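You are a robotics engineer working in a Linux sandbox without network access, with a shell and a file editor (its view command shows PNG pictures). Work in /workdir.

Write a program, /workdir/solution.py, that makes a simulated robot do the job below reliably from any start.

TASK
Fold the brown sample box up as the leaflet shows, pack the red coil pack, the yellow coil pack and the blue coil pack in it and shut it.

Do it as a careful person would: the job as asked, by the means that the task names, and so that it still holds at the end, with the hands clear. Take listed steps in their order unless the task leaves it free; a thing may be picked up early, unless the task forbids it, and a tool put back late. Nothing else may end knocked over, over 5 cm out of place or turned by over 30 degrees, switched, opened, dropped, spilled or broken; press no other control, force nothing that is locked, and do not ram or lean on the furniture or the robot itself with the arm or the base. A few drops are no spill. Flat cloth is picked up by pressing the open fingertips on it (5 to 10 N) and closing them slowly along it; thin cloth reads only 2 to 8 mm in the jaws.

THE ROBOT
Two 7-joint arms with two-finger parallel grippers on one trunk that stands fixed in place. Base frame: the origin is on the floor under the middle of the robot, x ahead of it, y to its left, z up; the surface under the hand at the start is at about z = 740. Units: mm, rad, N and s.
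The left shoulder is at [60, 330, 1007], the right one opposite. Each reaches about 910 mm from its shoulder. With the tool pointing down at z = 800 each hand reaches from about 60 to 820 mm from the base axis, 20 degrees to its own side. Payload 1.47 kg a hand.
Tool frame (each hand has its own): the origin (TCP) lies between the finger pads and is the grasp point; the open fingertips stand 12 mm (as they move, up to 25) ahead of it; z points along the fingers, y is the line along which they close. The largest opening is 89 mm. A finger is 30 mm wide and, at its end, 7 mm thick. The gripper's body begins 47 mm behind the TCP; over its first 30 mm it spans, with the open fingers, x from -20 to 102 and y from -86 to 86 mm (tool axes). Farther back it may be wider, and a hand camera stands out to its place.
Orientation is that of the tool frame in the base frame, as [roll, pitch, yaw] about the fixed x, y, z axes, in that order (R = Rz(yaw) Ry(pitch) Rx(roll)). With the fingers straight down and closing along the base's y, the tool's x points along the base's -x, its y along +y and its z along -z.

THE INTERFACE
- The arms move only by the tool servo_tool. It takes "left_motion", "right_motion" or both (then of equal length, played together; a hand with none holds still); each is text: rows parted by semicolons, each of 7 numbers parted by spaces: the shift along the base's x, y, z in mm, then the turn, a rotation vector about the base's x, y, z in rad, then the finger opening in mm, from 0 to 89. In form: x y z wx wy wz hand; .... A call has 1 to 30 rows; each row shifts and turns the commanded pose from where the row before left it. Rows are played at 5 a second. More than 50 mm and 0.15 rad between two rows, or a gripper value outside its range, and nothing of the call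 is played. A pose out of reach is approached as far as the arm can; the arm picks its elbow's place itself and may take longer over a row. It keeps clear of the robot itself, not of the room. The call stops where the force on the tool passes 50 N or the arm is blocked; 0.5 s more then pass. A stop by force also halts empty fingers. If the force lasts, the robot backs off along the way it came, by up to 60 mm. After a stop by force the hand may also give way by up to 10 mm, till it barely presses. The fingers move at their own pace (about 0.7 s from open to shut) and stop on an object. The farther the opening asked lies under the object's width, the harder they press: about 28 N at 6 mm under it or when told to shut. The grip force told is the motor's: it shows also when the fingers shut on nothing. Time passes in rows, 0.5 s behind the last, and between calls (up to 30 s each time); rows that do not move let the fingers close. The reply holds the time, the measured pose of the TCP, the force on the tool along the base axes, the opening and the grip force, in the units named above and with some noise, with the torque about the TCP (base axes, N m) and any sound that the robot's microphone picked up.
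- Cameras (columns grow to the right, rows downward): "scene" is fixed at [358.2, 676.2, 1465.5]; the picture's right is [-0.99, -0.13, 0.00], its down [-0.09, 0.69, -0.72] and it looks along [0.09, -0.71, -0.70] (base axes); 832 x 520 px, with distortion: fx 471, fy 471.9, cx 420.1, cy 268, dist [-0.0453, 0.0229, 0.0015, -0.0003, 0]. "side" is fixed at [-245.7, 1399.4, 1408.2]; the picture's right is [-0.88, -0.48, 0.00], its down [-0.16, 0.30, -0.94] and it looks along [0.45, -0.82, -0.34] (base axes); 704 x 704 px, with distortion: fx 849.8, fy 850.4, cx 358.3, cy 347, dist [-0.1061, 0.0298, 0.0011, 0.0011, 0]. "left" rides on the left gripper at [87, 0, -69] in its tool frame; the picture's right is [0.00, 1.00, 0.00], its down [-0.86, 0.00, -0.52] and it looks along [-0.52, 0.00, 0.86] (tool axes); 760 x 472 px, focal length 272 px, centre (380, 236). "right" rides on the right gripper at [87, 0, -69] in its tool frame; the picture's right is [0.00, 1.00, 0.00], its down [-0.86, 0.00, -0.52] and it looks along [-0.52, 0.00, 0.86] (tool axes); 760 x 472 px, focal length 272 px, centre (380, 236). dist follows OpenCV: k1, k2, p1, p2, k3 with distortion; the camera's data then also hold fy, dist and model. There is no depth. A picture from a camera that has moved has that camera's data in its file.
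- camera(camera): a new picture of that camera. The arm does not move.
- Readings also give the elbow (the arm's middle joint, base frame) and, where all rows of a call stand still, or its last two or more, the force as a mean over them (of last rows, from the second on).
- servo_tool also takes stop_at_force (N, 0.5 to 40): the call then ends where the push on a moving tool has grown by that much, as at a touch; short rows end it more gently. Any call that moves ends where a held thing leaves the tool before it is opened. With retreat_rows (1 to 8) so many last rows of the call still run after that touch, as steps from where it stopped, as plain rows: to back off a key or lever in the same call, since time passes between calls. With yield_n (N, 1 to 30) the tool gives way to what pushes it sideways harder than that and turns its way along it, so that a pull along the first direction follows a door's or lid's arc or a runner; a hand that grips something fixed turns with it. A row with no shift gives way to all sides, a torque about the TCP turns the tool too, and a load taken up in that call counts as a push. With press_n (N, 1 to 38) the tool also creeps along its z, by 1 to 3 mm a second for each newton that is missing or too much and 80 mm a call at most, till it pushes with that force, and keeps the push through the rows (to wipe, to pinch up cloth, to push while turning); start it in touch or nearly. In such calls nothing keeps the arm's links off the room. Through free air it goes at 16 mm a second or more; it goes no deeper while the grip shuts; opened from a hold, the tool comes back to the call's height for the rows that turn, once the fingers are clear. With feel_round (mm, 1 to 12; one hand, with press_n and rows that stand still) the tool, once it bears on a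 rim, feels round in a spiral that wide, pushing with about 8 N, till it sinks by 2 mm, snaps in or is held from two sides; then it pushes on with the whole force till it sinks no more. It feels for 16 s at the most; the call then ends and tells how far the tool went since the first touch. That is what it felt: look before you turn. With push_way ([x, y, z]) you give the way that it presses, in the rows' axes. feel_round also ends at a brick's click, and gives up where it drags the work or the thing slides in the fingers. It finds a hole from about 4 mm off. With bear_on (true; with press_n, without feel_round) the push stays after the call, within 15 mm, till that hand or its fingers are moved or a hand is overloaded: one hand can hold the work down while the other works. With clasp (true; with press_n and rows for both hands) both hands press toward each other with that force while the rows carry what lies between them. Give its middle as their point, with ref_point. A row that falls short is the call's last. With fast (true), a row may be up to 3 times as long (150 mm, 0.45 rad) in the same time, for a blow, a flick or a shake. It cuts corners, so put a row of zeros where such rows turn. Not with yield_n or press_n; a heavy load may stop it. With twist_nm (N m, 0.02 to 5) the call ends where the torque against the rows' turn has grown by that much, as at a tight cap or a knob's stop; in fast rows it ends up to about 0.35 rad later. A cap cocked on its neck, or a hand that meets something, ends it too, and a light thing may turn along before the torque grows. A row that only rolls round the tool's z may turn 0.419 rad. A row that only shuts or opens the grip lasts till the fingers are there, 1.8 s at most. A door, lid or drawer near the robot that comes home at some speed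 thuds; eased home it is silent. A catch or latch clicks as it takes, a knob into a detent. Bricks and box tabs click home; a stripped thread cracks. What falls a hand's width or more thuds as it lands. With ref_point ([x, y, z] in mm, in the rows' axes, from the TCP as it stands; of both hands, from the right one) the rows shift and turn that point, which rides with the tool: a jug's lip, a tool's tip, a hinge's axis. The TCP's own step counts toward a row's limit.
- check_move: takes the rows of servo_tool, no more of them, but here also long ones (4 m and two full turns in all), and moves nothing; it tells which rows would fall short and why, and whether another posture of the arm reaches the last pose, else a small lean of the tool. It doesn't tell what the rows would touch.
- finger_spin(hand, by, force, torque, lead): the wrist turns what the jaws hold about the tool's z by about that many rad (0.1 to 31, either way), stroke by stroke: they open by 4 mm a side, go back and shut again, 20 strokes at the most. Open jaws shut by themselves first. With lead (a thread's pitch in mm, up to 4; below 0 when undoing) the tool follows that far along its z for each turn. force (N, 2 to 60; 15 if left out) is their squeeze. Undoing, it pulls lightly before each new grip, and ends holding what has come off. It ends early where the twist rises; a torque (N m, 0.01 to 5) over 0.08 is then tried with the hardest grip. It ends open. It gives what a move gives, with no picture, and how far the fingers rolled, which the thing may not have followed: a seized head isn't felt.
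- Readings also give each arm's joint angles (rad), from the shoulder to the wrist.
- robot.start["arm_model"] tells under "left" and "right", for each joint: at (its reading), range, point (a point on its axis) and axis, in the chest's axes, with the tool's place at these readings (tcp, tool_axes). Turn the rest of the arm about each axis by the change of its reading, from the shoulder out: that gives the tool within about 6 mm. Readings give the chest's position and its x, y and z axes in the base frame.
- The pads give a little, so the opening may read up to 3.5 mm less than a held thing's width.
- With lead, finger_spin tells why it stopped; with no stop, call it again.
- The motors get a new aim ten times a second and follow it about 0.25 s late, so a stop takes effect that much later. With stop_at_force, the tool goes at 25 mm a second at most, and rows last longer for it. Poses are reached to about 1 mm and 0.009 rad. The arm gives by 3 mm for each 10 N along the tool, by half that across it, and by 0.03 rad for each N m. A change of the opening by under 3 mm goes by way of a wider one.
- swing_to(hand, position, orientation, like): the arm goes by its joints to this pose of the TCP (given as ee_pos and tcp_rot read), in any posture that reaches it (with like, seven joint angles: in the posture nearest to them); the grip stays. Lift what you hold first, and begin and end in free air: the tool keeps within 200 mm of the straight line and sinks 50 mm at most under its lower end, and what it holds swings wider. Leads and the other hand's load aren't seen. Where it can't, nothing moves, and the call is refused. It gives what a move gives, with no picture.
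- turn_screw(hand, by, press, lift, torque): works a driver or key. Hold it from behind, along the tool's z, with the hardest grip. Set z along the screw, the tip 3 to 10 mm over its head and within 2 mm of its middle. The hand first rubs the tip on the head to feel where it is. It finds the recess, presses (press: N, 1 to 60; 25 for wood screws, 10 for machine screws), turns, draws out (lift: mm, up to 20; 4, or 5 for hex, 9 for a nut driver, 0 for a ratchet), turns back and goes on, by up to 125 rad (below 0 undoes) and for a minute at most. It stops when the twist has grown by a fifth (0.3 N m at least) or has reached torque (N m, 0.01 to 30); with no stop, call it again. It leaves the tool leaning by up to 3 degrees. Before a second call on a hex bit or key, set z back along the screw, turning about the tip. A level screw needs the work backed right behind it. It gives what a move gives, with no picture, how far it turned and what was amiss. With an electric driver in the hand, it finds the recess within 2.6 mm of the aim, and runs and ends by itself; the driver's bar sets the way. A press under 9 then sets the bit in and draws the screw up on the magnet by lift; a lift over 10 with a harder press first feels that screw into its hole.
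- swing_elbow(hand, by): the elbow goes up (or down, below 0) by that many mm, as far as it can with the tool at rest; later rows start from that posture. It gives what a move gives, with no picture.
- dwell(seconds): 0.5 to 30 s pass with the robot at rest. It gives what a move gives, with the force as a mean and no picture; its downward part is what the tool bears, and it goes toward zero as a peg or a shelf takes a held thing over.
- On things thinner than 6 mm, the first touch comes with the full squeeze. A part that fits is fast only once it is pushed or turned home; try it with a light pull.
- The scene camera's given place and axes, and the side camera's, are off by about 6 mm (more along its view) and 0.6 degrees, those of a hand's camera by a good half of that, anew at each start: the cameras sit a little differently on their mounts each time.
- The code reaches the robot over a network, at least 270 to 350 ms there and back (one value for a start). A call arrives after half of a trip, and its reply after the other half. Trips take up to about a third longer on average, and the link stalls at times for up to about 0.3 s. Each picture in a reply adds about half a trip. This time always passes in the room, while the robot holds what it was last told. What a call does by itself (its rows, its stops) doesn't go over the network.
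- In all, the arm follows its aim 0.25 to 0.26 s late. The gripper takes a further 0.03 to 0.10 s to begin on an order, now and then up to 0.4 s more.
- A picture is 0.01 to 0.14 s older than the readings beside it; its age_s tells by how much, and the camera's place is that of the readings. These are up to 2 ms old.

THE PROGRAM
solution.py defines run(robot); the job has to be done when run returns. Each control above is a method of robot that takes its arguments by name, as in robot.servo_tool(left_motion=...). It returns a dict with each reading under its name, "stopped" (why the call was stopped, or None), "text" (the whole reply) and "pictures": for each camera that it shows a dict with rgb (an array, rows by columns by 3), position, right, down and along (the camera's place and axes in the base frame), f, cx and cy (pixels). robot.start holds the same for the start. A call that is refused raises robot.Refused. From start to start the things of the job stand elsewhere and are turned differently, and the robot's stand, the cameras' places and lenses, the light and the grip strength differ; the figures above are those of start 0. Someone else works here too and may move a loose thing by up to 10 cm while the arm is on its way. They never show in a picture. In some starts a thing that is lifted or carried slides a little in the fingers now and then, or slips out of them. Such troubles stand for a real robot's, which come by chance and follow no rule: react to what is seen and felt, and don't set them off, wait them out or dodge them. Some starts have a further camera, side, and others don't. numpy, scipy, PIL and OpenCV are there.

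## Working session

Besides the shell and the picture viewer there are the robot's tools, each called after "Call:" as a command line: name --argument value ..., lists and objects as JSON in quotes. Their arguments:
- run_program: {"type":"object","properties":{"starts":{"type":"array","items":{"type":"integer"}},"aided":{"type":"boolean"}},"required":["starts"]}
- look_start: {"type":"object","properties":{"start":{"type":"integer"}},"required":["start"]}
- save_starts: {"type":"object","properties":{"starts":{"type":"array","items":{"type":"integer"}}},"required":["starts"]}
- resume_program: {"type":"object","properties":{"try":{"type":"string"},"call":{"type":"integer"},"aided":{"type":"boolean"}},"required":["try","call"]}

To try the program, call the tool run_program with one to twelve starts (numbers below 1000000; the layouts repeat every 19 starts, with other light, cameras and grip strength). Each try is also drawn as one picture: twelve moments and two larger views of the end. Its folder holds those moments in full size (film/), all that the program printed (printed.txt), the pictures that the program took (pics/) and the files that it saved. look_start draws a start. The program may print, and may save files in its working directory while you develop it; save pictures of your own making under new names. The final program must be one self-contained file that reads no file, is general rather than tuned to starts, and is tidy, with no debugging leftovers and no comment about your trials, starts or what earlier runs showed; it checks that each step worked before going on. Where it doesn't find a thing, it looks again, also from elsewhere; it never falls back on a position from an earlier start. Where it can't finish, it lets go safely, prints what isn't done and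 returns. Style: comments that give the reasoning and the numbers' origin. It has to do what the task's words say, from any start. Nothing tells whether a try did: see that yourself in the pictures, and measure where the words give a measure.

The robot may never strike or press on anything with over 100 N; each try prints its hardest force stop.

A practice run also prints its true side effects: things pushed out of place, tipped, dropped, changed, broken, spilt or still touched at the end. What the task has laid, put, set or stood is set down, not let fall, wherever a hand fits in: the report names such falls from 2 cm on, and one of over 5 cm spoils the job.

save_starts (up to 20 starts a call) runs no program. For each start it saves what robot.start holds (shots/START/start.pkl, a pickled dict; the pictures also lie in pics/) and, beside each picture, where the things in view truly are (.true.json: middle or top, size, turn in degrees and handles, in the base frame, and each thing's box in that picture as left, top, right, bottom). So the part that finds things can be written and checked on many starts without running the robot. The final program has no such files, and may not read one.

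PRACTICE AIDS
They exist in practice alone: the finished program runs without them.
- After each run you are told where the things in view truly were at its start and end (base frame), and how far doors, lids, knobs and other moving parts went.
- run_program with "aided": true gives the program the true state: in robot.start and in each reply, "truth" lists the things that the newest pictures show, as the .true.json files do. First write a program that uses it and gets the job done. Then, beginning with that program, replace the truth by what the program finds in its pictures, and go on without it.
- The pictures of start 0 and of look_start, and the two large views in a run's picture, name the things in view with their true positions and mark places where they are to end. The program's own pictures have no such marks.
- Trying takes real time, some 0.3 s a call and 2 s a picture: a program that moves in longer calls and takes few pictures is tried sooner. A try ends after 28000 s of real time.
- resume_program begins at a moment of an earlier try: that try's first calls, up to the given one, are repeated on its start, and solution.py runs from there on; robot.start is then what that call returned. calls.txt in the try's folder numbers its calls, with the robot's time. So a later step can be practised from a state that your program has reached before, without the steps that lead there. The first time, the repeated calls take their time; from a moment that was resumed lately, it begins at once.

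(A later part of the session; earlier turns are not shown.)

Call:
run_program --starts '[402,405,530,549,537,532,523]' --aided false

```text
start 402: the program ran to its end; ended at 1011 s after 477 calls; force stops 0; side effects: none; picture: runs/049_start402/film.png
truly, at the start (base frame, mm): brown sample box middle [472.0, 227.0, 741.0], turned 31.0 degrees; red coil pack middle [620.0, -195.0, 757.0], turned 61.0 degrees; brown sample box inside top [471.0, 228.0, 743.0], turned 31.0 degrees; yellow coil pack middle [563.0, -160.0, 757.0], turned 56.0 degrees; blue coil pack middle [507.0, -126.0, 757.0], turned 60.0 degrees; brown sample box left side middle [377.0, 171.0, 741.0], turned to 0.0 degrees (shut 90.0, open 0.0); sample board middle [563.0, -160.0, 743.0], turned 59.0 degrees; brown sample box left back ear middle [318.0, 270.0, 741.0], turned to 0.0 degrees (shut 90.0, open 0.0); brown sample box back wall middle [413.0, 327.0, 741.0], turned to -0.0 degrees (shut 90.0, open 0.0); brown sample box left front ear middle [437.0, 70.0, 741.0], turned to -0.0 degrees (shut 90.0, open 0.0); brown sample box front wall middle [531.0, 127.0, 741.0], turned to -0.0 degrees (shut 90.0, open 0.0); brown sample box wall top middle [545.0, 104.0, 741.0], turned to -0.0 degrees (shut 90.0, open 0.0); brown sample box right side middle [567.0, 283.0, 741.0], turned to 0.0 degrees (shut 90.0, open 0.0); brown sample box inner wall middle [559.0, 81.0, 741.0], turned to 0.0 degrees (shut 90.0, open 0.0); brown sample box right back ear middle [508.0, 382.0, 741.0], turned to 0.0 degrees (shut 90.0, open 0.0); brown sample box right front ear middle [627.0, 182.0, 741.0], turned to -0.0 degrees (shut 90.0, open 0.0)
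truly, at the end (base frame, mm): brown sample box middle [466.0, 154.0, 741.0], turned -3.0 degrees; red coil pack middle [467.0, 109.0, 754.0], turned 177.0 degrees; brown sample box inside top [467.0, 156.0, 743.0], turned -3.0 degrees; yellow coil pack middle [470.0, 161.0, 754.0], turned 177.0 degrees; blue coil pack middle [469.0, 212.0, 754.0], turned 177.0 degrees; brown sample box wall top middle [463.0, 66.0, 790.0], turned to 86.7 degrees (shut 90.0, open 0.0); brown sample box front wall middle [462.0, 62.0, 766.0], turned to 89.4 degrees (shut 90.0, open 0.0); brown sample box inner wall middle [463.0, 69.0, 766.0], turned to 92.4 degrees (shut 90.0, open 0.0); brown sample box lid flap middle [463.0, 74.0, 763.0], turned to 86.1 degrees (shut 90.0, open 0.0); brown sample box right front ear middle [520.0, 63.0, 766.0], turned to 89.6 degrees (shut 90.0, open 0.0); brown sample box left front ear middle [405.0, 68.0, 766.0], turned to 89.6 degrees (shut 90.0, open 0.0); brown sample box lid middle [467.0, 160.0, 786.0], turned to 93.8 degrees (shut 90.0, open 0.0); brown sample box right lid wing middle [549.0, 154.0, 767.0], turned to 87.8 degrees (shut 90.0, open 0.0); brown sample box right side middle [553.0, 150.0, 766.0], turned to 89.5 degrees (shut 90.0, open 0.0); brown sample box left lid wing middle [384.0, 162.0, 767.0], turned to 88.0 degrees (shut 90.0, open 0.0); brown sample box left side middle [380.0, 158.0, 766.0], turned to 89.7 degrees (shut 90.0, open 0.0)
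truly, parts that move: brown sample box left side turns from 90 (shut) to 0 (open) degrees: 0 at the start, 0 to 154.1 on the way, 89.7 at the end; brown sample box left back ear turns from 90 (shut) to 0 (open) degrees: 0 at the start, -56.6 to 139.4 on the way, 89.5 at the end; brown sample box back wall turns from 90 (shut) to 0 (open) degrees: -0 at the start, -0.5 to 90.5 on the way, 88.4 at the end; brown sample box left front ear turns from 90 (shut) to 0 (open) degrees: -0 at the start, -56.6 to 136.5 on the way, 89.6 at the end; brown sample box front wall turns from 90 (shut) to 0 (open) degrees: -0 at the start, -0.1 to 90.8 on the way, 89.4 at the end; brown sample box wall top turns from 90 (shut) to 0 (open) degrees: -0 at the start, -0 to 97.5 on the way, 86.7 at the end; brown sample box right side turns from 90 (shut) to 0 (open) degrees: 0 at the start, 0 to 144.2 on the way, 89.5 at the end; brown sample box inner wall turns from 90 (shut) to 0 (open) degrees: 0 at the start, 0 to 110 on the way, 92.4 at the end
The box is folded, packed and shut.
t=1009

start 405: the program ran to its end; ended at 987 s after 477 calls; force stops 0; side effects: none; picture: runs/049_start405/film.png
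truly, at the start (base frame, mm): brown sample box middle [419.0, 109.0, 741.0], turned -14.0 degrees; red coil pack middle [522.0, -280.0, 757.0], turned 45.0 degrees; brown sample box inside top [419.0, 111.0, 743.0], turned -14.0 degrees; yellow coil pack middle [477.0, -232.0, 757.0], turned 40.0 degrees; blue coil pack middle [432.0, -184.0, 757.0], turned 44.0 degrees; brown sample box right side middle [526.0, 83.0, 741.0], turned to 0.0 degrees (shut 90.0, open 0.0); brown sample box front wall middle [391.0, -3.0, 741.0], turned to -0.0 degrees (shut 90.0, open 0.0); brown sample box right front ear middle [497.0, -31.0, 741.0], turned to -0.0 degrees (shut 90.0, open 0.0); brown sample box wall top middle [384.0, -29.0, 741.0], turned to -0.0 degrees (shut 90.0, open 0.0); brown sample box inner wall middle [377.0, -56.0, 741.0], turned to 0.0 degrees (shut 90.0, open 0.0); brown sample box back wall middle [447.0, 222.0, 741.0], turned to -0.0 degrees (shut 90.0, open 0.0); sample board middle [477.0, -232.0, 743.0], turned 43.0 degrees; brown sample box right back ear middle [554.0, 194.0, 741.0], turned to 0.0 degrees (shut 90.0, open 0.0); brown sample box left side middle [311.0, 136.0, 741.0], turned to 0.0 degrees (shut 90.0, open 0.0); brown sample box left front ear middle [283.0, 22.0, 741.0], turned to -0.0 degrees (shut 90.0, open 0.0); brown sample box left back ear middle [340.0, 248.0, 741.0], turned to 0.0 degrees (shut 90.0, open 0.0)
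truly, at the end (base frame, mm): brown sample box middle [412.0, 129.0, 741.0], turned -1.0 degrees; red coil pack middle [416.0, 85.0, 754.0], turned -180.0 degrees; brown sample box inside top [412.0, 131.0, 743.0], turned -1.0 degrees; yellow coil pack middle [417.0, 135.0, 754.0], turned 180.0 degrees; blue coil pack middle [416.0, 188.0, 754.0], turned 180.0 degrees; brown sample box wall top middle [411.0, 41.0, 790.0], turned to 87.9 degrees (shut 90.0, open 0.0); brown sample box front wall middle [411.0, 37.0, 766.0], turned to 89.4 degrees (shut 90.0, open 0.0); brown sample box inner wall middle [411.0, 45.0, 766.0], turned to 91.3 degrees (shut 90.0, open 0.0); brown sample box lid flap middle [411.0, 49.0, 763.0], turned to 85.0 degrees (shut 90.0, open 0.0); brown sample box right front ear middle [468.0, 40.0, 766.0], turned to 89.6 degrees (shut 90.0, open 0.0); brown sample box left front ear middle [354.0, 41.0, 766.0], turned to 89.6 degrees (shut 90.0, open 0.0); brown sample box lid middle [412.0, 136.0, 786.0], turned to 94.7 degrees (shut 90.0, open 0.0); brown sample box right side middle [498.0, 129.0, 766.0], turned to 89.6 degrees (shut 90.0, open 0.0); brown sample box right lid wing middle [495.0, 133.0, 767.0], turned to 87.8 degrees (shut 90.0, open 0.0); brown sample box left side middle [325.0, 130.0, 766.0], turned to 89.9 degrees (shut 90.0, open 0.0); brown sample box left lid wing middle [329.0, 135.0, 767.0], turned to 88.8 degrees (shut 90.0, open 0.0)
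truly, parts that move: brown sample box right side turns from 90 (shut) to 0 (open) degrees: 0 at the start, 0 to 145.5 on the way, 89.6 at the end; brown sample box front wall turns from 90 (shut) to 0 (open) degrees: -0 at the start, -0.1 to 90.6 on the way, 89.4 at the end; brown sample box right front ear turns from 90 (shut) to 0 (open) degrees: -0 at the start, -25.8 to 140 on the way, 89.6 at the end; brown sample box wall top turns from 90 (shut) to 0 (open) degrees: -0 at the start, -0 to 97.9 on the way, 87.9 at the end; brown sample box inner wall turns from 90 (shut) to 0 (open) degrees: 0 at the start, 0 to 108.9 on the way, 91.3 at the end; brown sample box back wall turns from 90 (shut) to 0 (open) degrees: -0 at the start, -0 to 90.5 on the way, 87.5 at the end; brown sample box right back ear turns from 90 (shut) to 0 (open) degrees: 0 at the start, -25.8 to 136.8 on the way, 89.4 at the end; brown sample box left side turns from 90 (shut) to 0 (open) degrees: 0 at the start, 0 to 157.6 on the way, 89.9 at the end
The box is folded, packed and shut.
t=986

start 530: the program ran to its end; ended at 974 s after 479 calls; force stops 0; side effects: none; picture: runs/049_start530/film.png
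truly, at the start (base frame, mm): brown sample box middle [491.0, 174.0, 741.0], turned 14.0 degrees; red coil pack middle [554.0, -221.0, 757.0], turned 72.0 degrees; brown sample box inside top [491.0, 175.0, 743.0], turned 14.0 degrees; yellow coil pack middle [491.0, -198.0, 757.0], turned 67.0 degrees; blue coil pack middle [429.0, -176.0, 757.0], turned 71.0 degrees; sample board middle [491.0, -198.0, 743.0], turned 70.0 degrees; brown sample box left side middle [384.0, 148.0, 741.0], turned to 0.0 degrees (shut 90.0, open 0.0); brown sample box left back ear middle [357.0, 260.0, 741.0], turned to 0.0 degrees (shut 90.0, open 0.0); brown sample box back wall middle [464.0, 286.0, 741.0], turned to -0.0 degrees (shut 90.0, open 0.0); brown sample box left front ear middle [411.0, 34.0, 741.0], turned to -0.0 degrees (shut 90.0, open 0.0); brown sample box front wall middle [518.0, 61.0, 741.0], turned to -0.0 degrees (shut 90.0, open 0.0); brown sample box wall top middle [525.0, 35.0, 741.0], turned to -0.0 degrees (shut 90.0, open 0.0); brown sample box right side middle [599.0, 200.0, 741.0], turned to 0.0 degrees (shut 90.0, open 0.0); brown sample box inner wall middle [531.0, 8.0, 741.0], turned to 0.0 degrees (shut 90.0, open 0.0); brown sample box right back ear middle [572.0, 312.0, 741.0], turned to 0.0 degrees (shut 90.0, open 0.0); brown sample box right front ear middle [626.0, 85.0, 741.0], turned to -0.0 degrees (shut 90.0, open 0.0)
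truly, at the end (base frame, mm): brown sample box middle [415.0, 131.0, 741.0], turned -2.0 degrees; red coil pack middle [412.0, 79.0, 754.0], turned 178.0 degrees; brown sample box inside top [415.0, 132.0, 743.0], turned -2.0 degrees; yellow coil pack middle [411.0, 131.0, 754.0], turned 177.0 degrees; blue coil pack middle [417.0, 186.0, 754.0], turned 178.0 degrees; brown sample box wall top middle [412.0, 42.0, 790.0], turned to 86.3 degrees (shut 90.0, open 0.0); brown sample box front wall middle [412.0, 39.0, 766.0], turned to 89.4 degrees (shut 90.0, open 0.0); brown sample box inner wall middle [412.0, 46.0, 766.0], turned to 92.8 degrees (shut 90.0, open 0.0); brown sample box lid flap middle [412.0, 50.0, 763.0], turned to 85.3 degrees (shut 90.0, open 0.0); brown sample box left front ear middle [355.0, 44.0, 766.0], turned to 89.6 degrees (shut 90.0, open 0.0); brown sample box right front ear middle [469.0, 40.0, 766.0], turned to 89.6 degrees (shut 90.0, open 0.0); brown sample box lid middle [415.0, 138.0, 786.0], turned to 94.5 degrees (shut 90.0, open 0.0); brown sample box left side middle [328.0, 134.0, 766.0], turned to 89.8 degrees (shut 90.0, open 0.0); brown sample box right side middle [502.0, 128.0, 766.0], turned to 89.6 degrees (shut 90.0, open 0.0); brown sample box left lid wing middle [332.0, 138.0, 767.0], turned to 87.8 degrees (shut 90.0, open 0.0); brown sample box right lid wing middle [498.0, 132.0, 767.0], turned to 87.8 degrees (shut 90.0, open 0.0)
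truly, parts that move: brown sample box left side turns from 90 (shut) to 0 (open) degrees: 0 at the start, 0 to 156.2 on the way, 89.8 at the end; brown sample box left back ear turns from 90 (shut) to 0 (open) degrees: 0 at the start, -63.6 to 136.7 on the way, 89.4 at the end; brown sample box back wall turns from 90 (shut) to 0 (open) degrees: -0 at the start, -0 to 90.5 on the way, 87.7 at the end; brown sample box left front ear turns from 90 (shut) to 0 (open) degrees: -0 at the start, -63.6 to 138.1 on the way, 89.6 at the end; brown sample box front wall turns from 90 (shut) to 0 (open) degrees: -0 at the start, -0.1 to 90.6 on the way, 89.4 at the end; brown sample box wall top turns from 90 (shut) to 0 (open) degrees: -0 at the start, -0 to 97.3 on the way, 86.3 at the end; brown sample box right side turns from 90 (shut) to 0 (open) degrees: 0 at the start, 0 to 146.5 on the way, 89.6 at the end; brown sample box inner wall turns from 90 (shut) to 0 (open) degrees: 0 at the start, 0 to 109.7 on the way, 92.8 at the end
The box is folded, packed and shut.
t=973

start 549: the program ran to its end; ended at 1119 s after 562 calls; force stops 1, the hardest at 50 N; side effects: none; picture: runs/049_start549/film.png
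truly, at the start (base frame, mm): brown sample box middle [491.0, 174.0, 741.0], turned 14.0 degrees; red coil pack middle [554.0, -221.0, 757.0], turned 72.0 degrees; brown sample box inside top [491.0, 175.0, 743.0], turned 14.0 degrees; yellow coil pack middle [491.0, -198.0, 757.0], turned 67.0 degrees; blue coil pack middle [429.0, -176.0, 757.0], turned 71.0 degrees; brown sample box left side middle [384.0, 148.0, 741.0], turned to 0.0 degrees (shut 90.0, open 0.0); brown sample box front wall middle [518.0, 61.0, 741.0], turned to -0.0 degrees (shut 90.0, open 0.0); brown sample box left front ear middle [411.0, 34.0, 741.0], turned to -0.0 degrees (shut 90.0, open 0.0); brown sample box wall top middle [525.0, 35.0, 741.0], turned to -0.0 degrees (shut 90.0, open 0.0); sample board middle [491.0, -198.0, 743.0], turned 70.0 degrees; brown sample box inner wall middle [531.0, 8.0, 741.0], turned to 0.0 degrees (shut 90.0, open 0.0); brown sample box right side middle [599.0, 200.0, 741.0], turned to 0.0 degrees (shut 90.0, open 0.0); brown sample box left back ear middle [357.0, 260.0, 741.0], turned to 0.0 degrees (shut 90.0, open 0.0); brown sample box back wall middle [464.0, 286.0, 741.0], turned to -0.0 degrees (shut 90.0, open 0.0); brown sample box right front ear middle [626.0, 85.0, 741.0], turned to -0.0 degrees (shut 90.0, open 0.0); brown sample box right back ear middle [572.0, 312.0, 741.0], turned to 0.0 degrees (shut 90.0, open 0.0)
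truly, at the end (base frame, mm): brown sample box middle [418.0, 143.0, 741.0], turned -2.0 degrees; red coil pack middle [415.0, 99.0, 754.0], turned 178.0 degrees; brown sample box inside top [418.0, 145.0, 743.0], turned -2.0 degrees; yellow coil pack middle [418.0, 151.0, 754.0], turned 178.0 degrees; blue coil pack middle [420.0, 203.0, 754.0], turned 178.0 degrees; brown sample box wall top middle [414.0, 55.0, 790.0], turned to 86.2 degrees (shut 90.0, open 0.0); brown sample box front wall middle [414.0, 51.0, 766.0], turned to 89.4 degrees (shut 90.0, open 0.0); brown sample box inner wall middle [414.0, 58.0, 766.0], turned to 92.9 degrees (shut 90.0, open 0.0); brown sample box lid flap middle [414.0, 63.0, 763.0], turned to 85.0 degrees (shut 90.0, open 0.0); brown sample box left front ear middle [357.0, 57.0, 766.0], turned to 89.6 degrees (shut 90.0, open 0.0); brown sample box right front ear middle [471.0, 52.0, 766.0], turned to 89.6 degrees (shut 90.0, open 0.0); brown sample box lid middle [418.0, 150.0, 786.0], turned to 94.7 degrees (shut 90.0, open 0.0); brown sample box left side middle [331.0, 147.0, 766.0], turned to 89.6 degrees (shut 90.0, open 0.0); brown sample box left lid wing middle [335.0, 151.0, 767.0], turned to 88.1 degrees (shut 90.0, open 0.0); brown sample box right side middle [504.0, 140.0, 766.0], turned to 89.6 degrees (shut 90.0, open 0.0); brown sample box right lid wing middle [501.0, 144.0, 767.0], turned to 87.8 degrees (shut 90.0, open 0.0)
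truly, parts that move: brown sample box left side turns from 90 (shut) to 0 (open) degrees: 0 at the start, 0 to 153.3 on the way, 89.6 at the end; brown sample box front wall turns from 90 (shut) to 0 (open) degrees: -0 at the start, -0.1 to 90.8 on the way, 89.4 at the end; brown sample box left front ear turns from 90 (shut) to 0 (open) degrees: -0 at the start, -54 to 142 on the way, 89.6 at the end; brown sample box wall top turns from 90 (shut) to 0 (open) degrees: -0 at the start, -0 to 97.6 on the way, 86.2 at the end; brown sample box inner wall turns from 90 (shut) to 0 (open) degrees: 0 at the start, 0 to 110.1 on the way, 92.9 at the end; brown sample box right side turns from 90 (shut) to 0 (open) degrees: 0 at the start, 0 to 146.6 on the way, 89.6 at the end; brown sample box left back ear turns from 90 (shut) to 0 (open) degrees: 0 at the start, -53.9 to 137.8 on the way, 89.4 at the end; brown sample box back wall turns from 90 (shut) to 0 (open) degrees: -0 at the start, -0 to 90.5 on the way, 87.5 at the end
Could not fold the front wall up and roll it over: the inner wall does not go down behind the ears.
The box is folded, packed and shut.
t=1117

start 537: the program ran to its end; ended at 1050 s after 496 calls; force stops 1, the hardest at 50 N; side effects: none; picture: runs/049_start537/film.png
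truly, at the start (base frame, mm): brown sample box middle [469.0, 231.0, 741.0], turned 31.0 degrees; red coil pack middle [482.0, -188.0, 757.0], turned 37.0 degrees; brown sample box inside top [468.0, 233.0, 743.0], turned 31.0 degrees; yellow coil pack middle [445.0, -133.0, 757.0], turned 32.0 degrees; blue coil pack middle [407.0, -79.0, 757.0], turned 36.0 degrees; sample board middle [445.0, -133.0, 743.0], turned 35.0 degrees; brown sample box front wall middle [529.0, 132.0, 741.0], turned to -0.0 degrees (shut 90.0, open 0.0); brown sample box right side middle [564.0, 288.0, 741.0], turned to -0.0 degrees (shut 90.0, open 0.0); brown sample box wall top middle [543.0, 108.0, 741.0], turned to -0.0 degrees (shut 90.0, open 0.0); brown sample box left side middle [375.0, 174.0, 741.0], turned to 0.0 degrees (shut 90.0, open 0.0); brown sample box right front ear middle [625.0, 188.0, 741.0], turned to -0.0 degrees (shut 90.0, open 0.0); brown sample box back wall middle [410.0, 330.0, 741.0], turned to -0.0 degrees (shut 90.0, open 0.0); brown sample box inner wall middle [557.0, 85.0, 741.0], turned to 0.0 degrees (shut 90.0, open 0.0); brown sample box left front ear middle [435.0, 74.0, 741.0], turned to -0.0 degrees (shut 90.0, open 0.0); brown sample box right back ear middle [505.0, 387.0, 741.0], turned to 0.0 degrees (shut 90.0, open 0.0); brown sample box left back ear middle [315.0, 273.0, 741.0], turned to 0.0 degrees (shut 90.0, open 0.0)
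truly, at the end (base frame, mm): brown sample box middle [453.0, 149.0, 741.0], turned -2.0 degrees; red coil pack middle [449.0, 101.0, 754.0], turned 178.0 degrees; brown sample box inside top [453.0, 150.0, 743.0], turned -2.0 degrees; yellow coil pack middle [454.0, 153.0, 754.0], turned -2.0 degrees; blue coil pack middle [457.0, 205.0, 754.0], turned -2.0 degrees; brown sample box wall top middle [449.0, 60.0, 790.0], turned to 85.4 degrees (shut 90.0, open 0.0); brown sample box front wall middle [449.0, 57.0, 766.0], turned to 89.4 degrees (shut 90.0, open 0.0); brown sample box inner wall middle [449.0, 64.0, 766.0], turned to 93.7 degrees (shut 90.0, open 0.0); brown sample box lid flap middle [449.0, 69.0, 763.0], turned to 85.0 degrees (shut 90.0, open 0.0); brown sample box right front ear middle [506.0, 58.0, 766.0], turned to 89.6 degrees (shut 90.0, open 0.0); brown sample box left front ear middle [392.0, 63.0, 766.0], turned to 89.6 degrees (shut 90.0, open 0.0); brown sample box lid middle [453.0, 156.0, 786.0], turned to 94.7 degrees (shut 90.0, open 0.0); sample board middle [441.0, -138.0, 743.0], turned 37.0 degrees; brown sample box right lid wing middle [534.0, 150.0, 767.0], turned to 92.7 degrees (shut 90.0, open 0.0); brown sample box right side middle [539.0, 145.0, 766.0], turned to 89.6 degrees (shut 90.0, open 0.0); brown sample box left side middle [366.0, 152.0, 766.0], turned to 89.6 degrees (shut 90.0, open 0.0)
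truly, parts that move: brown sample box front wall turns from 90 (shut) to 0 (open) degrees: -0 at the start, -0.1 to 90.7 on the way, 89.4 at the end; brown sample box right side turns from 90 (shut) to 0 (open) degrees: -0 at the start, -0 to 145.6 on the way, 89.6 at the end; brown sample box wall top turns from 90 (shut) to 0 (open) degrees: -0 at the start, -0 to 96.7 on the way, 85.4 at the end; brown sample box left side turns from 90 (shut) to 0 (open) degrees: 0 at the start, 0 to 155.6 on the way, 89.6 at the end; brown sample box right front ear turns from 90 (shut) to 0 (open) degrees: -0 at the start, -26.3 to 135.2 on the way, 89.6 at the end; brown sample box back wall turns from 90 (shut) to 0 (open) degrees: -0 at the start, -0 to 90.5 on the way, 87.5 at the end; brown sample box inner wall turns from 90 (shut) to 0 (open) degrees: 0 at the start, 0 to 109.5 on the way, 93.7 at the end; brown sample box left front ear turns from 90 (shut) to 0 (open) degrees: -0 at the start, -61.7 to 135.8 on the way, 89.6 at the end
Could not slide the blank to where there is room: the hand ran against something.
The box is folded, packed and shut.
t=1048

start 532: the program ran to its end; ended at 995 s after 485 calls; force stops 0; side effects: none; picture: runs/049_start532/film.png
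truly, at the start (base frame, mm): brown sample box middle [401.0, 11.0, 741.0], turned -7.0 degrees; red coil pack middle [563.0, -335.0, 757.0], turned 69.0 degrees; brown sample box inside top [401.0, 13.0, 743.0], turned -7.0 degrees; yellow coil pack middle [503.0, -309.0, 757.0], turned 64.0 degrees; blue coil pack middle [442.0, -282.0, 757.0], turned 68.0 degrees; sample board middle [503.0, -309.0, 743.0], turned 67.0 degrees; brown sample box back wall middle [415.0, 126.0, 741.0], turned to -0.0 degrees (shut 90.0, open 0.0); brown sample box left side middle [291.0, 25.0, 741.0], turned to 0.0 degrees (shut 90.0, open 0.0); brown sample box right side middle [511.0, -2.0, 741.0], turned to 0.0 degrees (shut 90.0, open 0.0); brown sample box left back ear middle [305.0, 139.0, 741.0], turned to 0.0 degrees (shut 90.0, open 0.0); brown sample box inner wall middle [380.0, -157.0, 741.0], turned to 0.0 degrees (shut 90.0, open 0.0); brown sample box front wall middle [386.0, -104.0, 741.0], turned to -0.0 degrees (shut 90.0, open 0.0); brown sample box right front ear middle [496.0, -119.0, 741.0], turned to -0.0 degrees (shut 90.0, open 0.0); brown sample box right back ear middle [525.0, 112.0, 741.0], turned to 0.0 degrees (shut 90.0, open 0.0); brown sample box wall top middle [383.0, -131.0, 741.0], turned to -0.0 degrees (shut 90.0, open 0.0); brown sample box left front ear middle [276.0, -91.0, 741.0], turned to -0.0 degrees (shut 90.0, open 0.0)
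truly, at the end (base frame, mm): brown sample box middle [417.0, 155.0, 741.0], turned -7.0 degrees; red coil pack middle [412.0, 110.0, 754.0], turned 174.0 degrees; brown sample box inside top [417.0, 157.0, 743.0], turned -7.0 degrees; yellow coil pack middle [416.0, 157.0, 754.0], turned 174.0 degrees; blue coil pack middle [424.0, 211.0, 754.0], turned 174.0 degrees; brown sample box wall top middle [407.0, 67.0, 790.0], turned to 86.8 degrees (shut 90.0, open 0.0); brown sample box front wall middle [406.0, 64.0, 766.0], turned to 89.4 degrees (shut 90.0, open 0.0); brown sample box inner wall middle [407.0, 71.0, 766.0], turned to 92.3 degrees (shut 90.0, open 0.0); brown sample box lid flap middle [408.0, 75.0, 763.0], turned to 86.6 degrees (shut 90.0, open 0.0); brown sample box left front ear middle [350.0, 74.0, 766.0], turned to 89.6 degrees (shut 90.0, open 0.0); brown sample box right front ear middle [464.0, 60.0, 766.0], turned to 89.6 degrees (shut 90.0, open 0.0); brown sample box lid middle [418.0, 161.0, 786.0], turned to 93.3 degrees (shut 90.0, open 0.0); brown sample box left lid wing middle [335.0, 168.0, 767.0], turned to 87.8 degrees (shut 90.0, open 0.0); brown sample box left side middle [331.0, 165.0, 766.0], turned to 89.5 degrees (shut 90.0, open 0.0); brown sample box right lid wing middle [499.0, 149.0, 767.0], turned to 87.8 degrees (shut 90.0, open 0.0); brown sample box right side middle [503.0, 145.0, 766.0], turned to 89.5 degrees (shut 90.0, open 0.0)
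truly, parts that move: brown sample box back wall turns from 90 (shut) to 0 (open) degrees: -0 at the start, -0.4 to 90.5 on the way, 88.9 at the end; brown sample box left side turns from 90 (shut) to 0 (open) degrees: 0 at the start, 0 to 151.6 on the way, 89.5 at the end; brown sample box right side turns from 90 (shut) to 0 (open) degrees: 0 at the start, 0 to 146.6 on the way, 89.5 at the end; brown sample box left back ear turns from 90 (shut) to 0 (open) degrees: 0 at the start, -47.8 to 137.9 on the way, 89.5 at the end; brown sample box inner wall turns from 90 (shut) to 0 (open) degrees: 0 at the start, 0 to 108.9 on the way, 92.3 at the end; brown sample box front wall turns from 90 (shut) to 0 (open) degrees: -0 at the start, -0.1 to 90.8 on the way, 89.4 at the end; brown sample box right front ear turns from 90 (shut) to 0 (open) degrees: -0 at the start, -27.9 to 137.5 on the way, 89.6 at the end; brown sample box right back ear turns from 90 (shut) to 0 (open) degrees: 0 at the start, -27.9 to 137.5 on the way, 89.5 at the end
The box is folded, packed and shut.
t=994

start 523: the program ran to its end; ended at 1044 s after 487 calls; force stops 0; side effects: none; picture: runs/049_start523/film.png
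truly, at the start (base frame, mm): brown sample box middle [550.0, 43.0, 741.0], turned 29.0 degrees; red coil pack middle [444.0, -302.0, 757.0], turned -13.0 degrees; brown sample box inside top [549.0, 44.0, 743.0], turned 29.0 degrees; yellow coil pack middle [461.0, -238.0, 757.0], turned -18.0 degrees; blue coil pack middle [478.0, -175.0, 757.0], turned -14.0 degrees; sample board middle [461.0, -238.0, 743.0], turned -15.0 degrees; brown sample box left back ear middle [397.0, 89.0, 741.0], turned to 0.0 degrees (shut 90.0, open 0.0); brown sample box back wall middle [493.0, 144.0, 741.0], turned to -0.0 degrees (shut 90.0, open 0.0); brown sample box left side middle [454.0, -11.0, 741.0], turned to 0.0 degrees (shut 90.0, open 0.0); brown sample box left lid wing middle [350.0, 193.0, 741.0], turned to 0.0 degrees (shut 90.0, open 0.0); brown sample box left front ear middle [511.0, -114.0, 741.0], turned to -0.0 degrees (shut 90.0, open 0.0); brown sample box lid middle [439.0, 240.0, 741.0], turned to 0.0 degrees (shut 90.0, open 0.0); brown sample box right back ear middle [590.0, 197.0, 741.0], turned to 0.0 degrees (shut 90.0, open 0.0); brown sample box right side middle [647.0, 97.0, 741.0], turned to 0.0 degrees (shut 90.0, open 0.0); brown sample box front wall middle [607.0, -58.0, 741.0], turned to -0.0 degrees (shut 90.0, open 0.0); brown sample box right lid wing middle [526.0, 292.0, 741.0], turned to 0.0 degrees (shut 90.0, open 0.0)
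truly, at the end (base frame, mm): brown sample box middle [468.0, 125.0, 741.0], turned -4.0 degrees; red coil pack middle [465.0, 80.0, 754.0], turned -5.0 degrees; brown sample box inside top [468.0, 127.0, 743.0], turned -4.0 degrees; yellow coil pack middle [470.0, 132.0, 754.0], turned -4.0 degrees; blue coil pack middle [474.0, 185.0, 754.0], turned -4.0 degrees; brown sample box wall top middle [462.0, 37.0, 790.0], turned to 86.7 degrees (shut 90.0, open 0.0); brown sample box front wall middle [461.0, 34.0, 766.0], turned to 89.4 degrees (shut 90.0, open 0.0); brown sample box inner wall middle [462.0, 41.0, 766.0], turned to 92.5 degrees (shut 90.0, open 0.0); brown sample box lid flap middle [462.0, 45.0, 763.0], turned to 85.5 degrees (shut 90.0, open 0.0); brown sample box right front ear middle [519.0, 33.0, 766.0], turned to 89.6 degrees (shut 90.0, open 0.0); brown sample box left front ear middle [404.0, 41.0, 766.0], turned to 89.6 degrees (shut 90.0, open 0.0); brown sample box lid middle [469.0, 132.0, 786.0], turned to 94.2 degrees (shut 90.0, open 0.0); brown sample box right side middle [555.0, 119.0, 766.0], turned to 89.5 degrees (shut 90.0, open 0.0); brown sample box right lid wing middle [551.0, 123.0, 767.0], turned to 87.8 degrees (shut 90.0, open 0.0); brown sample box left side middle [382.0, 132.0, 766.0], turned to 89.6 degrees (shut 90.0, open 0.0); brown sample box left lid wing middle [386.0, 136.0, 767.0], turned to 88.0 degrees (shut 90.0, open 0.0)
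truly, parts that move: brown sample box left back ear turns from 90 (shut) to 0 (open) degrees: 0 at the start, -68.4 to 138.9 on the way, 89.4 at the end; brown sample box back wall turns from 90 (shut) to 0 (open) degrees: -0 at the start, -0 to 90.5 on the way, 87.9 at the end; brown sample box left side turns from 90 (shut) to 0 (open) degrees: 0 at the start, 0 to 157.7 on the way, 89.6 at the end; brown sample box left lid wing turns from 90 (shut) to 0 (open) degrees: 0 at the start, 0 to 149.5 on the way, 88 at the end; brown sample box left front ear turns from 90 (shut) to 0 (open) degrees: -0 at the start, -68.4 to 138.7 on the way, 89.6 at the end; brown sample box lid turns from 90 (shut) to 0 (open) degrees: 0 at the start, -1.3 to 94.2 on the way, 94.2 at the end; brown sample box right back ear turns from 90 (shut) to 0 (open) degrees: 0 at the start, -24.9 to 137.8 on the way, 89.4 at the end; brown sample box right side turns from 90 (shut) to 0 (open) degrees: 0 at the start, 0 to 145.1 on the way, 89.5 at the end
The box is folded, packed and shut.
t=1042
```

```bash
cd /workdir; echo == 537; sed -e 's/J\[[^]]*\]//g' runs/049_start537/log.txt | cut -c1-230 | sed -n '/^SURVEY/,/fold_sides\|hold:/p' | head -48; echo == 549; sed -e 's/J\[[^]]*\]//g' runs/049_start549/log.txt | cut -c1-200 | grep -nE "FAILED|passed|limit" 
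```

```text
== 537
SURVEY [468.5 230.8  31. ]  [-0.17 -0.1  -0.16 -4.03  1.83 13.73  0.32 -0.   -0.  ] [ 0.35 -0.22 -0.11  0.84 -1.21  4.11  0.67  0.19 -0.94] [-0.29  0.43  0.09  1.87  0.64 -1.8   0.88 -0.12  1.17] workable False [450. 200.   0.]
  26 t58 approach:855 l(44.0,373.4,69.9) F(0.4,0.5,-0.8) o0  r(-0.7,-213.9,69.6) F(0.6,-0.5,-0.6) o0  |  
LOOK 28 t58 lr (468.8 231.1 31.0) (194, 5)   | 
  29 t62 drag_blank:1018 l(45.0,373.2,36.2) F(0.1,0.0,0.0) o0  r(-0.5,-212.7,34.4) F(0.0,1.2,0.2) o0  |  
  30 t63 drag_blank:1018 l(44.6,372.3,34.8) F(-0.5,-0.2,-0.7) o0  r(-0.4,-213.8,35.7) F(0.7,-0.5,0.1) o0  |  
  31 t65 drag_blank:1018 l(44.6,372.3,34.8) F(0.1,-0.2,-0.6) o0  r(0.3,-213.7,34.0) F(-0.2,-1.1,0.3) o0  |  
  32 t67 drag_blank:1019 l(43.6,372.1,0.2) F(-1.0,0.1,0.5) o0  r(0.2,-215.2,-0.1) F(0.2,-0.7,0.3) o0  |  ! stopped in row 7 (left hand): the force on the tool passed its limit at 50 N (the readings are from after the stop); the co
FAILED the hand ran against something
  33 t69 let_go:990 l(43.1,372.3,60.4) F(-1.1,-0.3,0.6) o0  |  
  34 t71 let_go:990 r(0.7,-214.4,60.6) F(0.2,-0.2,-0.5) o0  |  
  35 t73 unwind:963 l(42.5,373.3,198.3) F(0.9,0.7,0.8) o0  |  
  36 t77 travel:971 l(-0.0,399.6,279.0) F(0.6,-0.4,-0.2) o40  |  
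  37 t79 straighten:615 l(-0.1,399.6,279.1) F(-0.0,-1.0,0.2) o40  |  
  38 t80 unwind:963 r(-2.0,-215.3,199.6) F(0.6,-0.2,-1.0) o0  |  
  39 t82 straighten:615 r(-2.0,-215.1,199.8) F(1.1,-0.2,-0.6) o0  |  
  40 t86 travel:971 r(-0.1,-361.7,279.0) F(-0.5,0.1,0.2) o40  |  
  41 t90 approach:855 l(45.3,372.7,68.1) F(0.4,1.2,0.3) o0  r(-0.3,-214.5,69.4) F(0.0,0.4,0.1) o0  |  
LOOK 43 t90 lr (468.5 231.4 31.0) (195, 5)   | 
  44 t94 drag_blank:1018 l(44.9,373.9,33.6) F(-0.2,0.3,0.6) o0  r(-0.6,-215.6,33.7) F(-1.1,-0.4,-1.2) o0  |  
  45 t96 drag_blank:1018 l(45.1,371.6,34.7) F(0.7,-0.3,-1.1) o0  r(0.4,-213.5,34.8) F(0.7,-0.1,-0.1) o0  |  
  46 t98 drag_blank:1019 l(45.6,370.6,0.6) F(0.6,-0.1,0.4) o0  r(-0.1,-212.7,1.8) F(-0.4,0.1,0.9) o0  |  
  47 t100 drag_blank:1027 l(47.0,365.6,1.0) F(0.7,1.6,-0.3) o0  r(0.3,-207.3,0.3) F(0.3,-1.7,0.4) o0  |  
  48 t102 drag_blank:1027 l(47.0,365.4,1.0) F(0.0,3.5,0.2) o0  r(0.5,-207.3,0.1) F(-0.3,-2.8,-0.7) o0  |  
  49 t103 drag_blank:1027 l(46.4,365.0,1.2) F(0.3,4.4,0.4) o0  r(0.2,-207.7,0.1) F(-0.2,-4.6,-0.1) o0  |  
  50 t110 drag_blank:1036 l(165.4,329.0,2.6) F(1.4,2.9,0.1) o0  r(-56.8,-200.9,0.2) F(-2.0,-3.8,0.0) o0  |  
  51 t115 drag_blank:1036 l(196.3,272.4,2.8) F(2.0,3.2,0.3) o0  r(-138.7,-194.3,0.1) F(-1.3,-4.3,1.3) o0  |  
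  52 t117 drag_blank:1040 l(46.4,370.3,2.6) F(0.1,-0.1,0.6) o0  r(0.6,-212.4,1.3) F(1.1,0.8,-0.5) o0  |  
  53 t119 drag_blank:1041 l(47.7,370.7,151.4) F(0.8,-0.4,0.6) o0  r(1.4,-213.6,150.0) F(0.5,0.4,0.5) o0  |  
LOOK 55 t119 lr (449.6 199.5 -0.1) (412, 4)   | 
  56 t122 unwind:963 l(47.5,369.8,199.7) F(0.8,0.4,0.3) o0  |  
  57 t124 straighten:615 l(47.1,369.4,199.4) F(0.6,0.4,-0.7) o0  |  
  58 t125 unwind:963 r(1.8,-213.6,198.3) F(0.2,-0.5,0.2) o0  |  
  59 t128 hold_floor:938 r(0.8,-89.4,115.4) F(-0.2,-0.2,-0.4) o89  |  
  60 t131 approach:855 l(0.8,25.8,78.5) F(-0.4,0.5,0.1) o0  |  
LOOK 62 t131 rl (449.8 199.1 -0.2) (370, 5)   | 
  63 t135 hold:908 l(0.8,24.5,43.7) F(-0.2,0.3,0.1) o0  |  
== 549
219:FAILED the inner wall does not go down behind the ears
220:  235 t456 let_go:990 l(1.3,59.1,10.2) F(-0.6,-0.5,0.6) o0  r(0.8,-75.6,50.7) F(-0.8,0.7,4.8) o30  |  ! stopped in row 4 (left hand): the force on the tool passed its limit at 50 N (the readings are f
221:FAILED the hand ran against something
```

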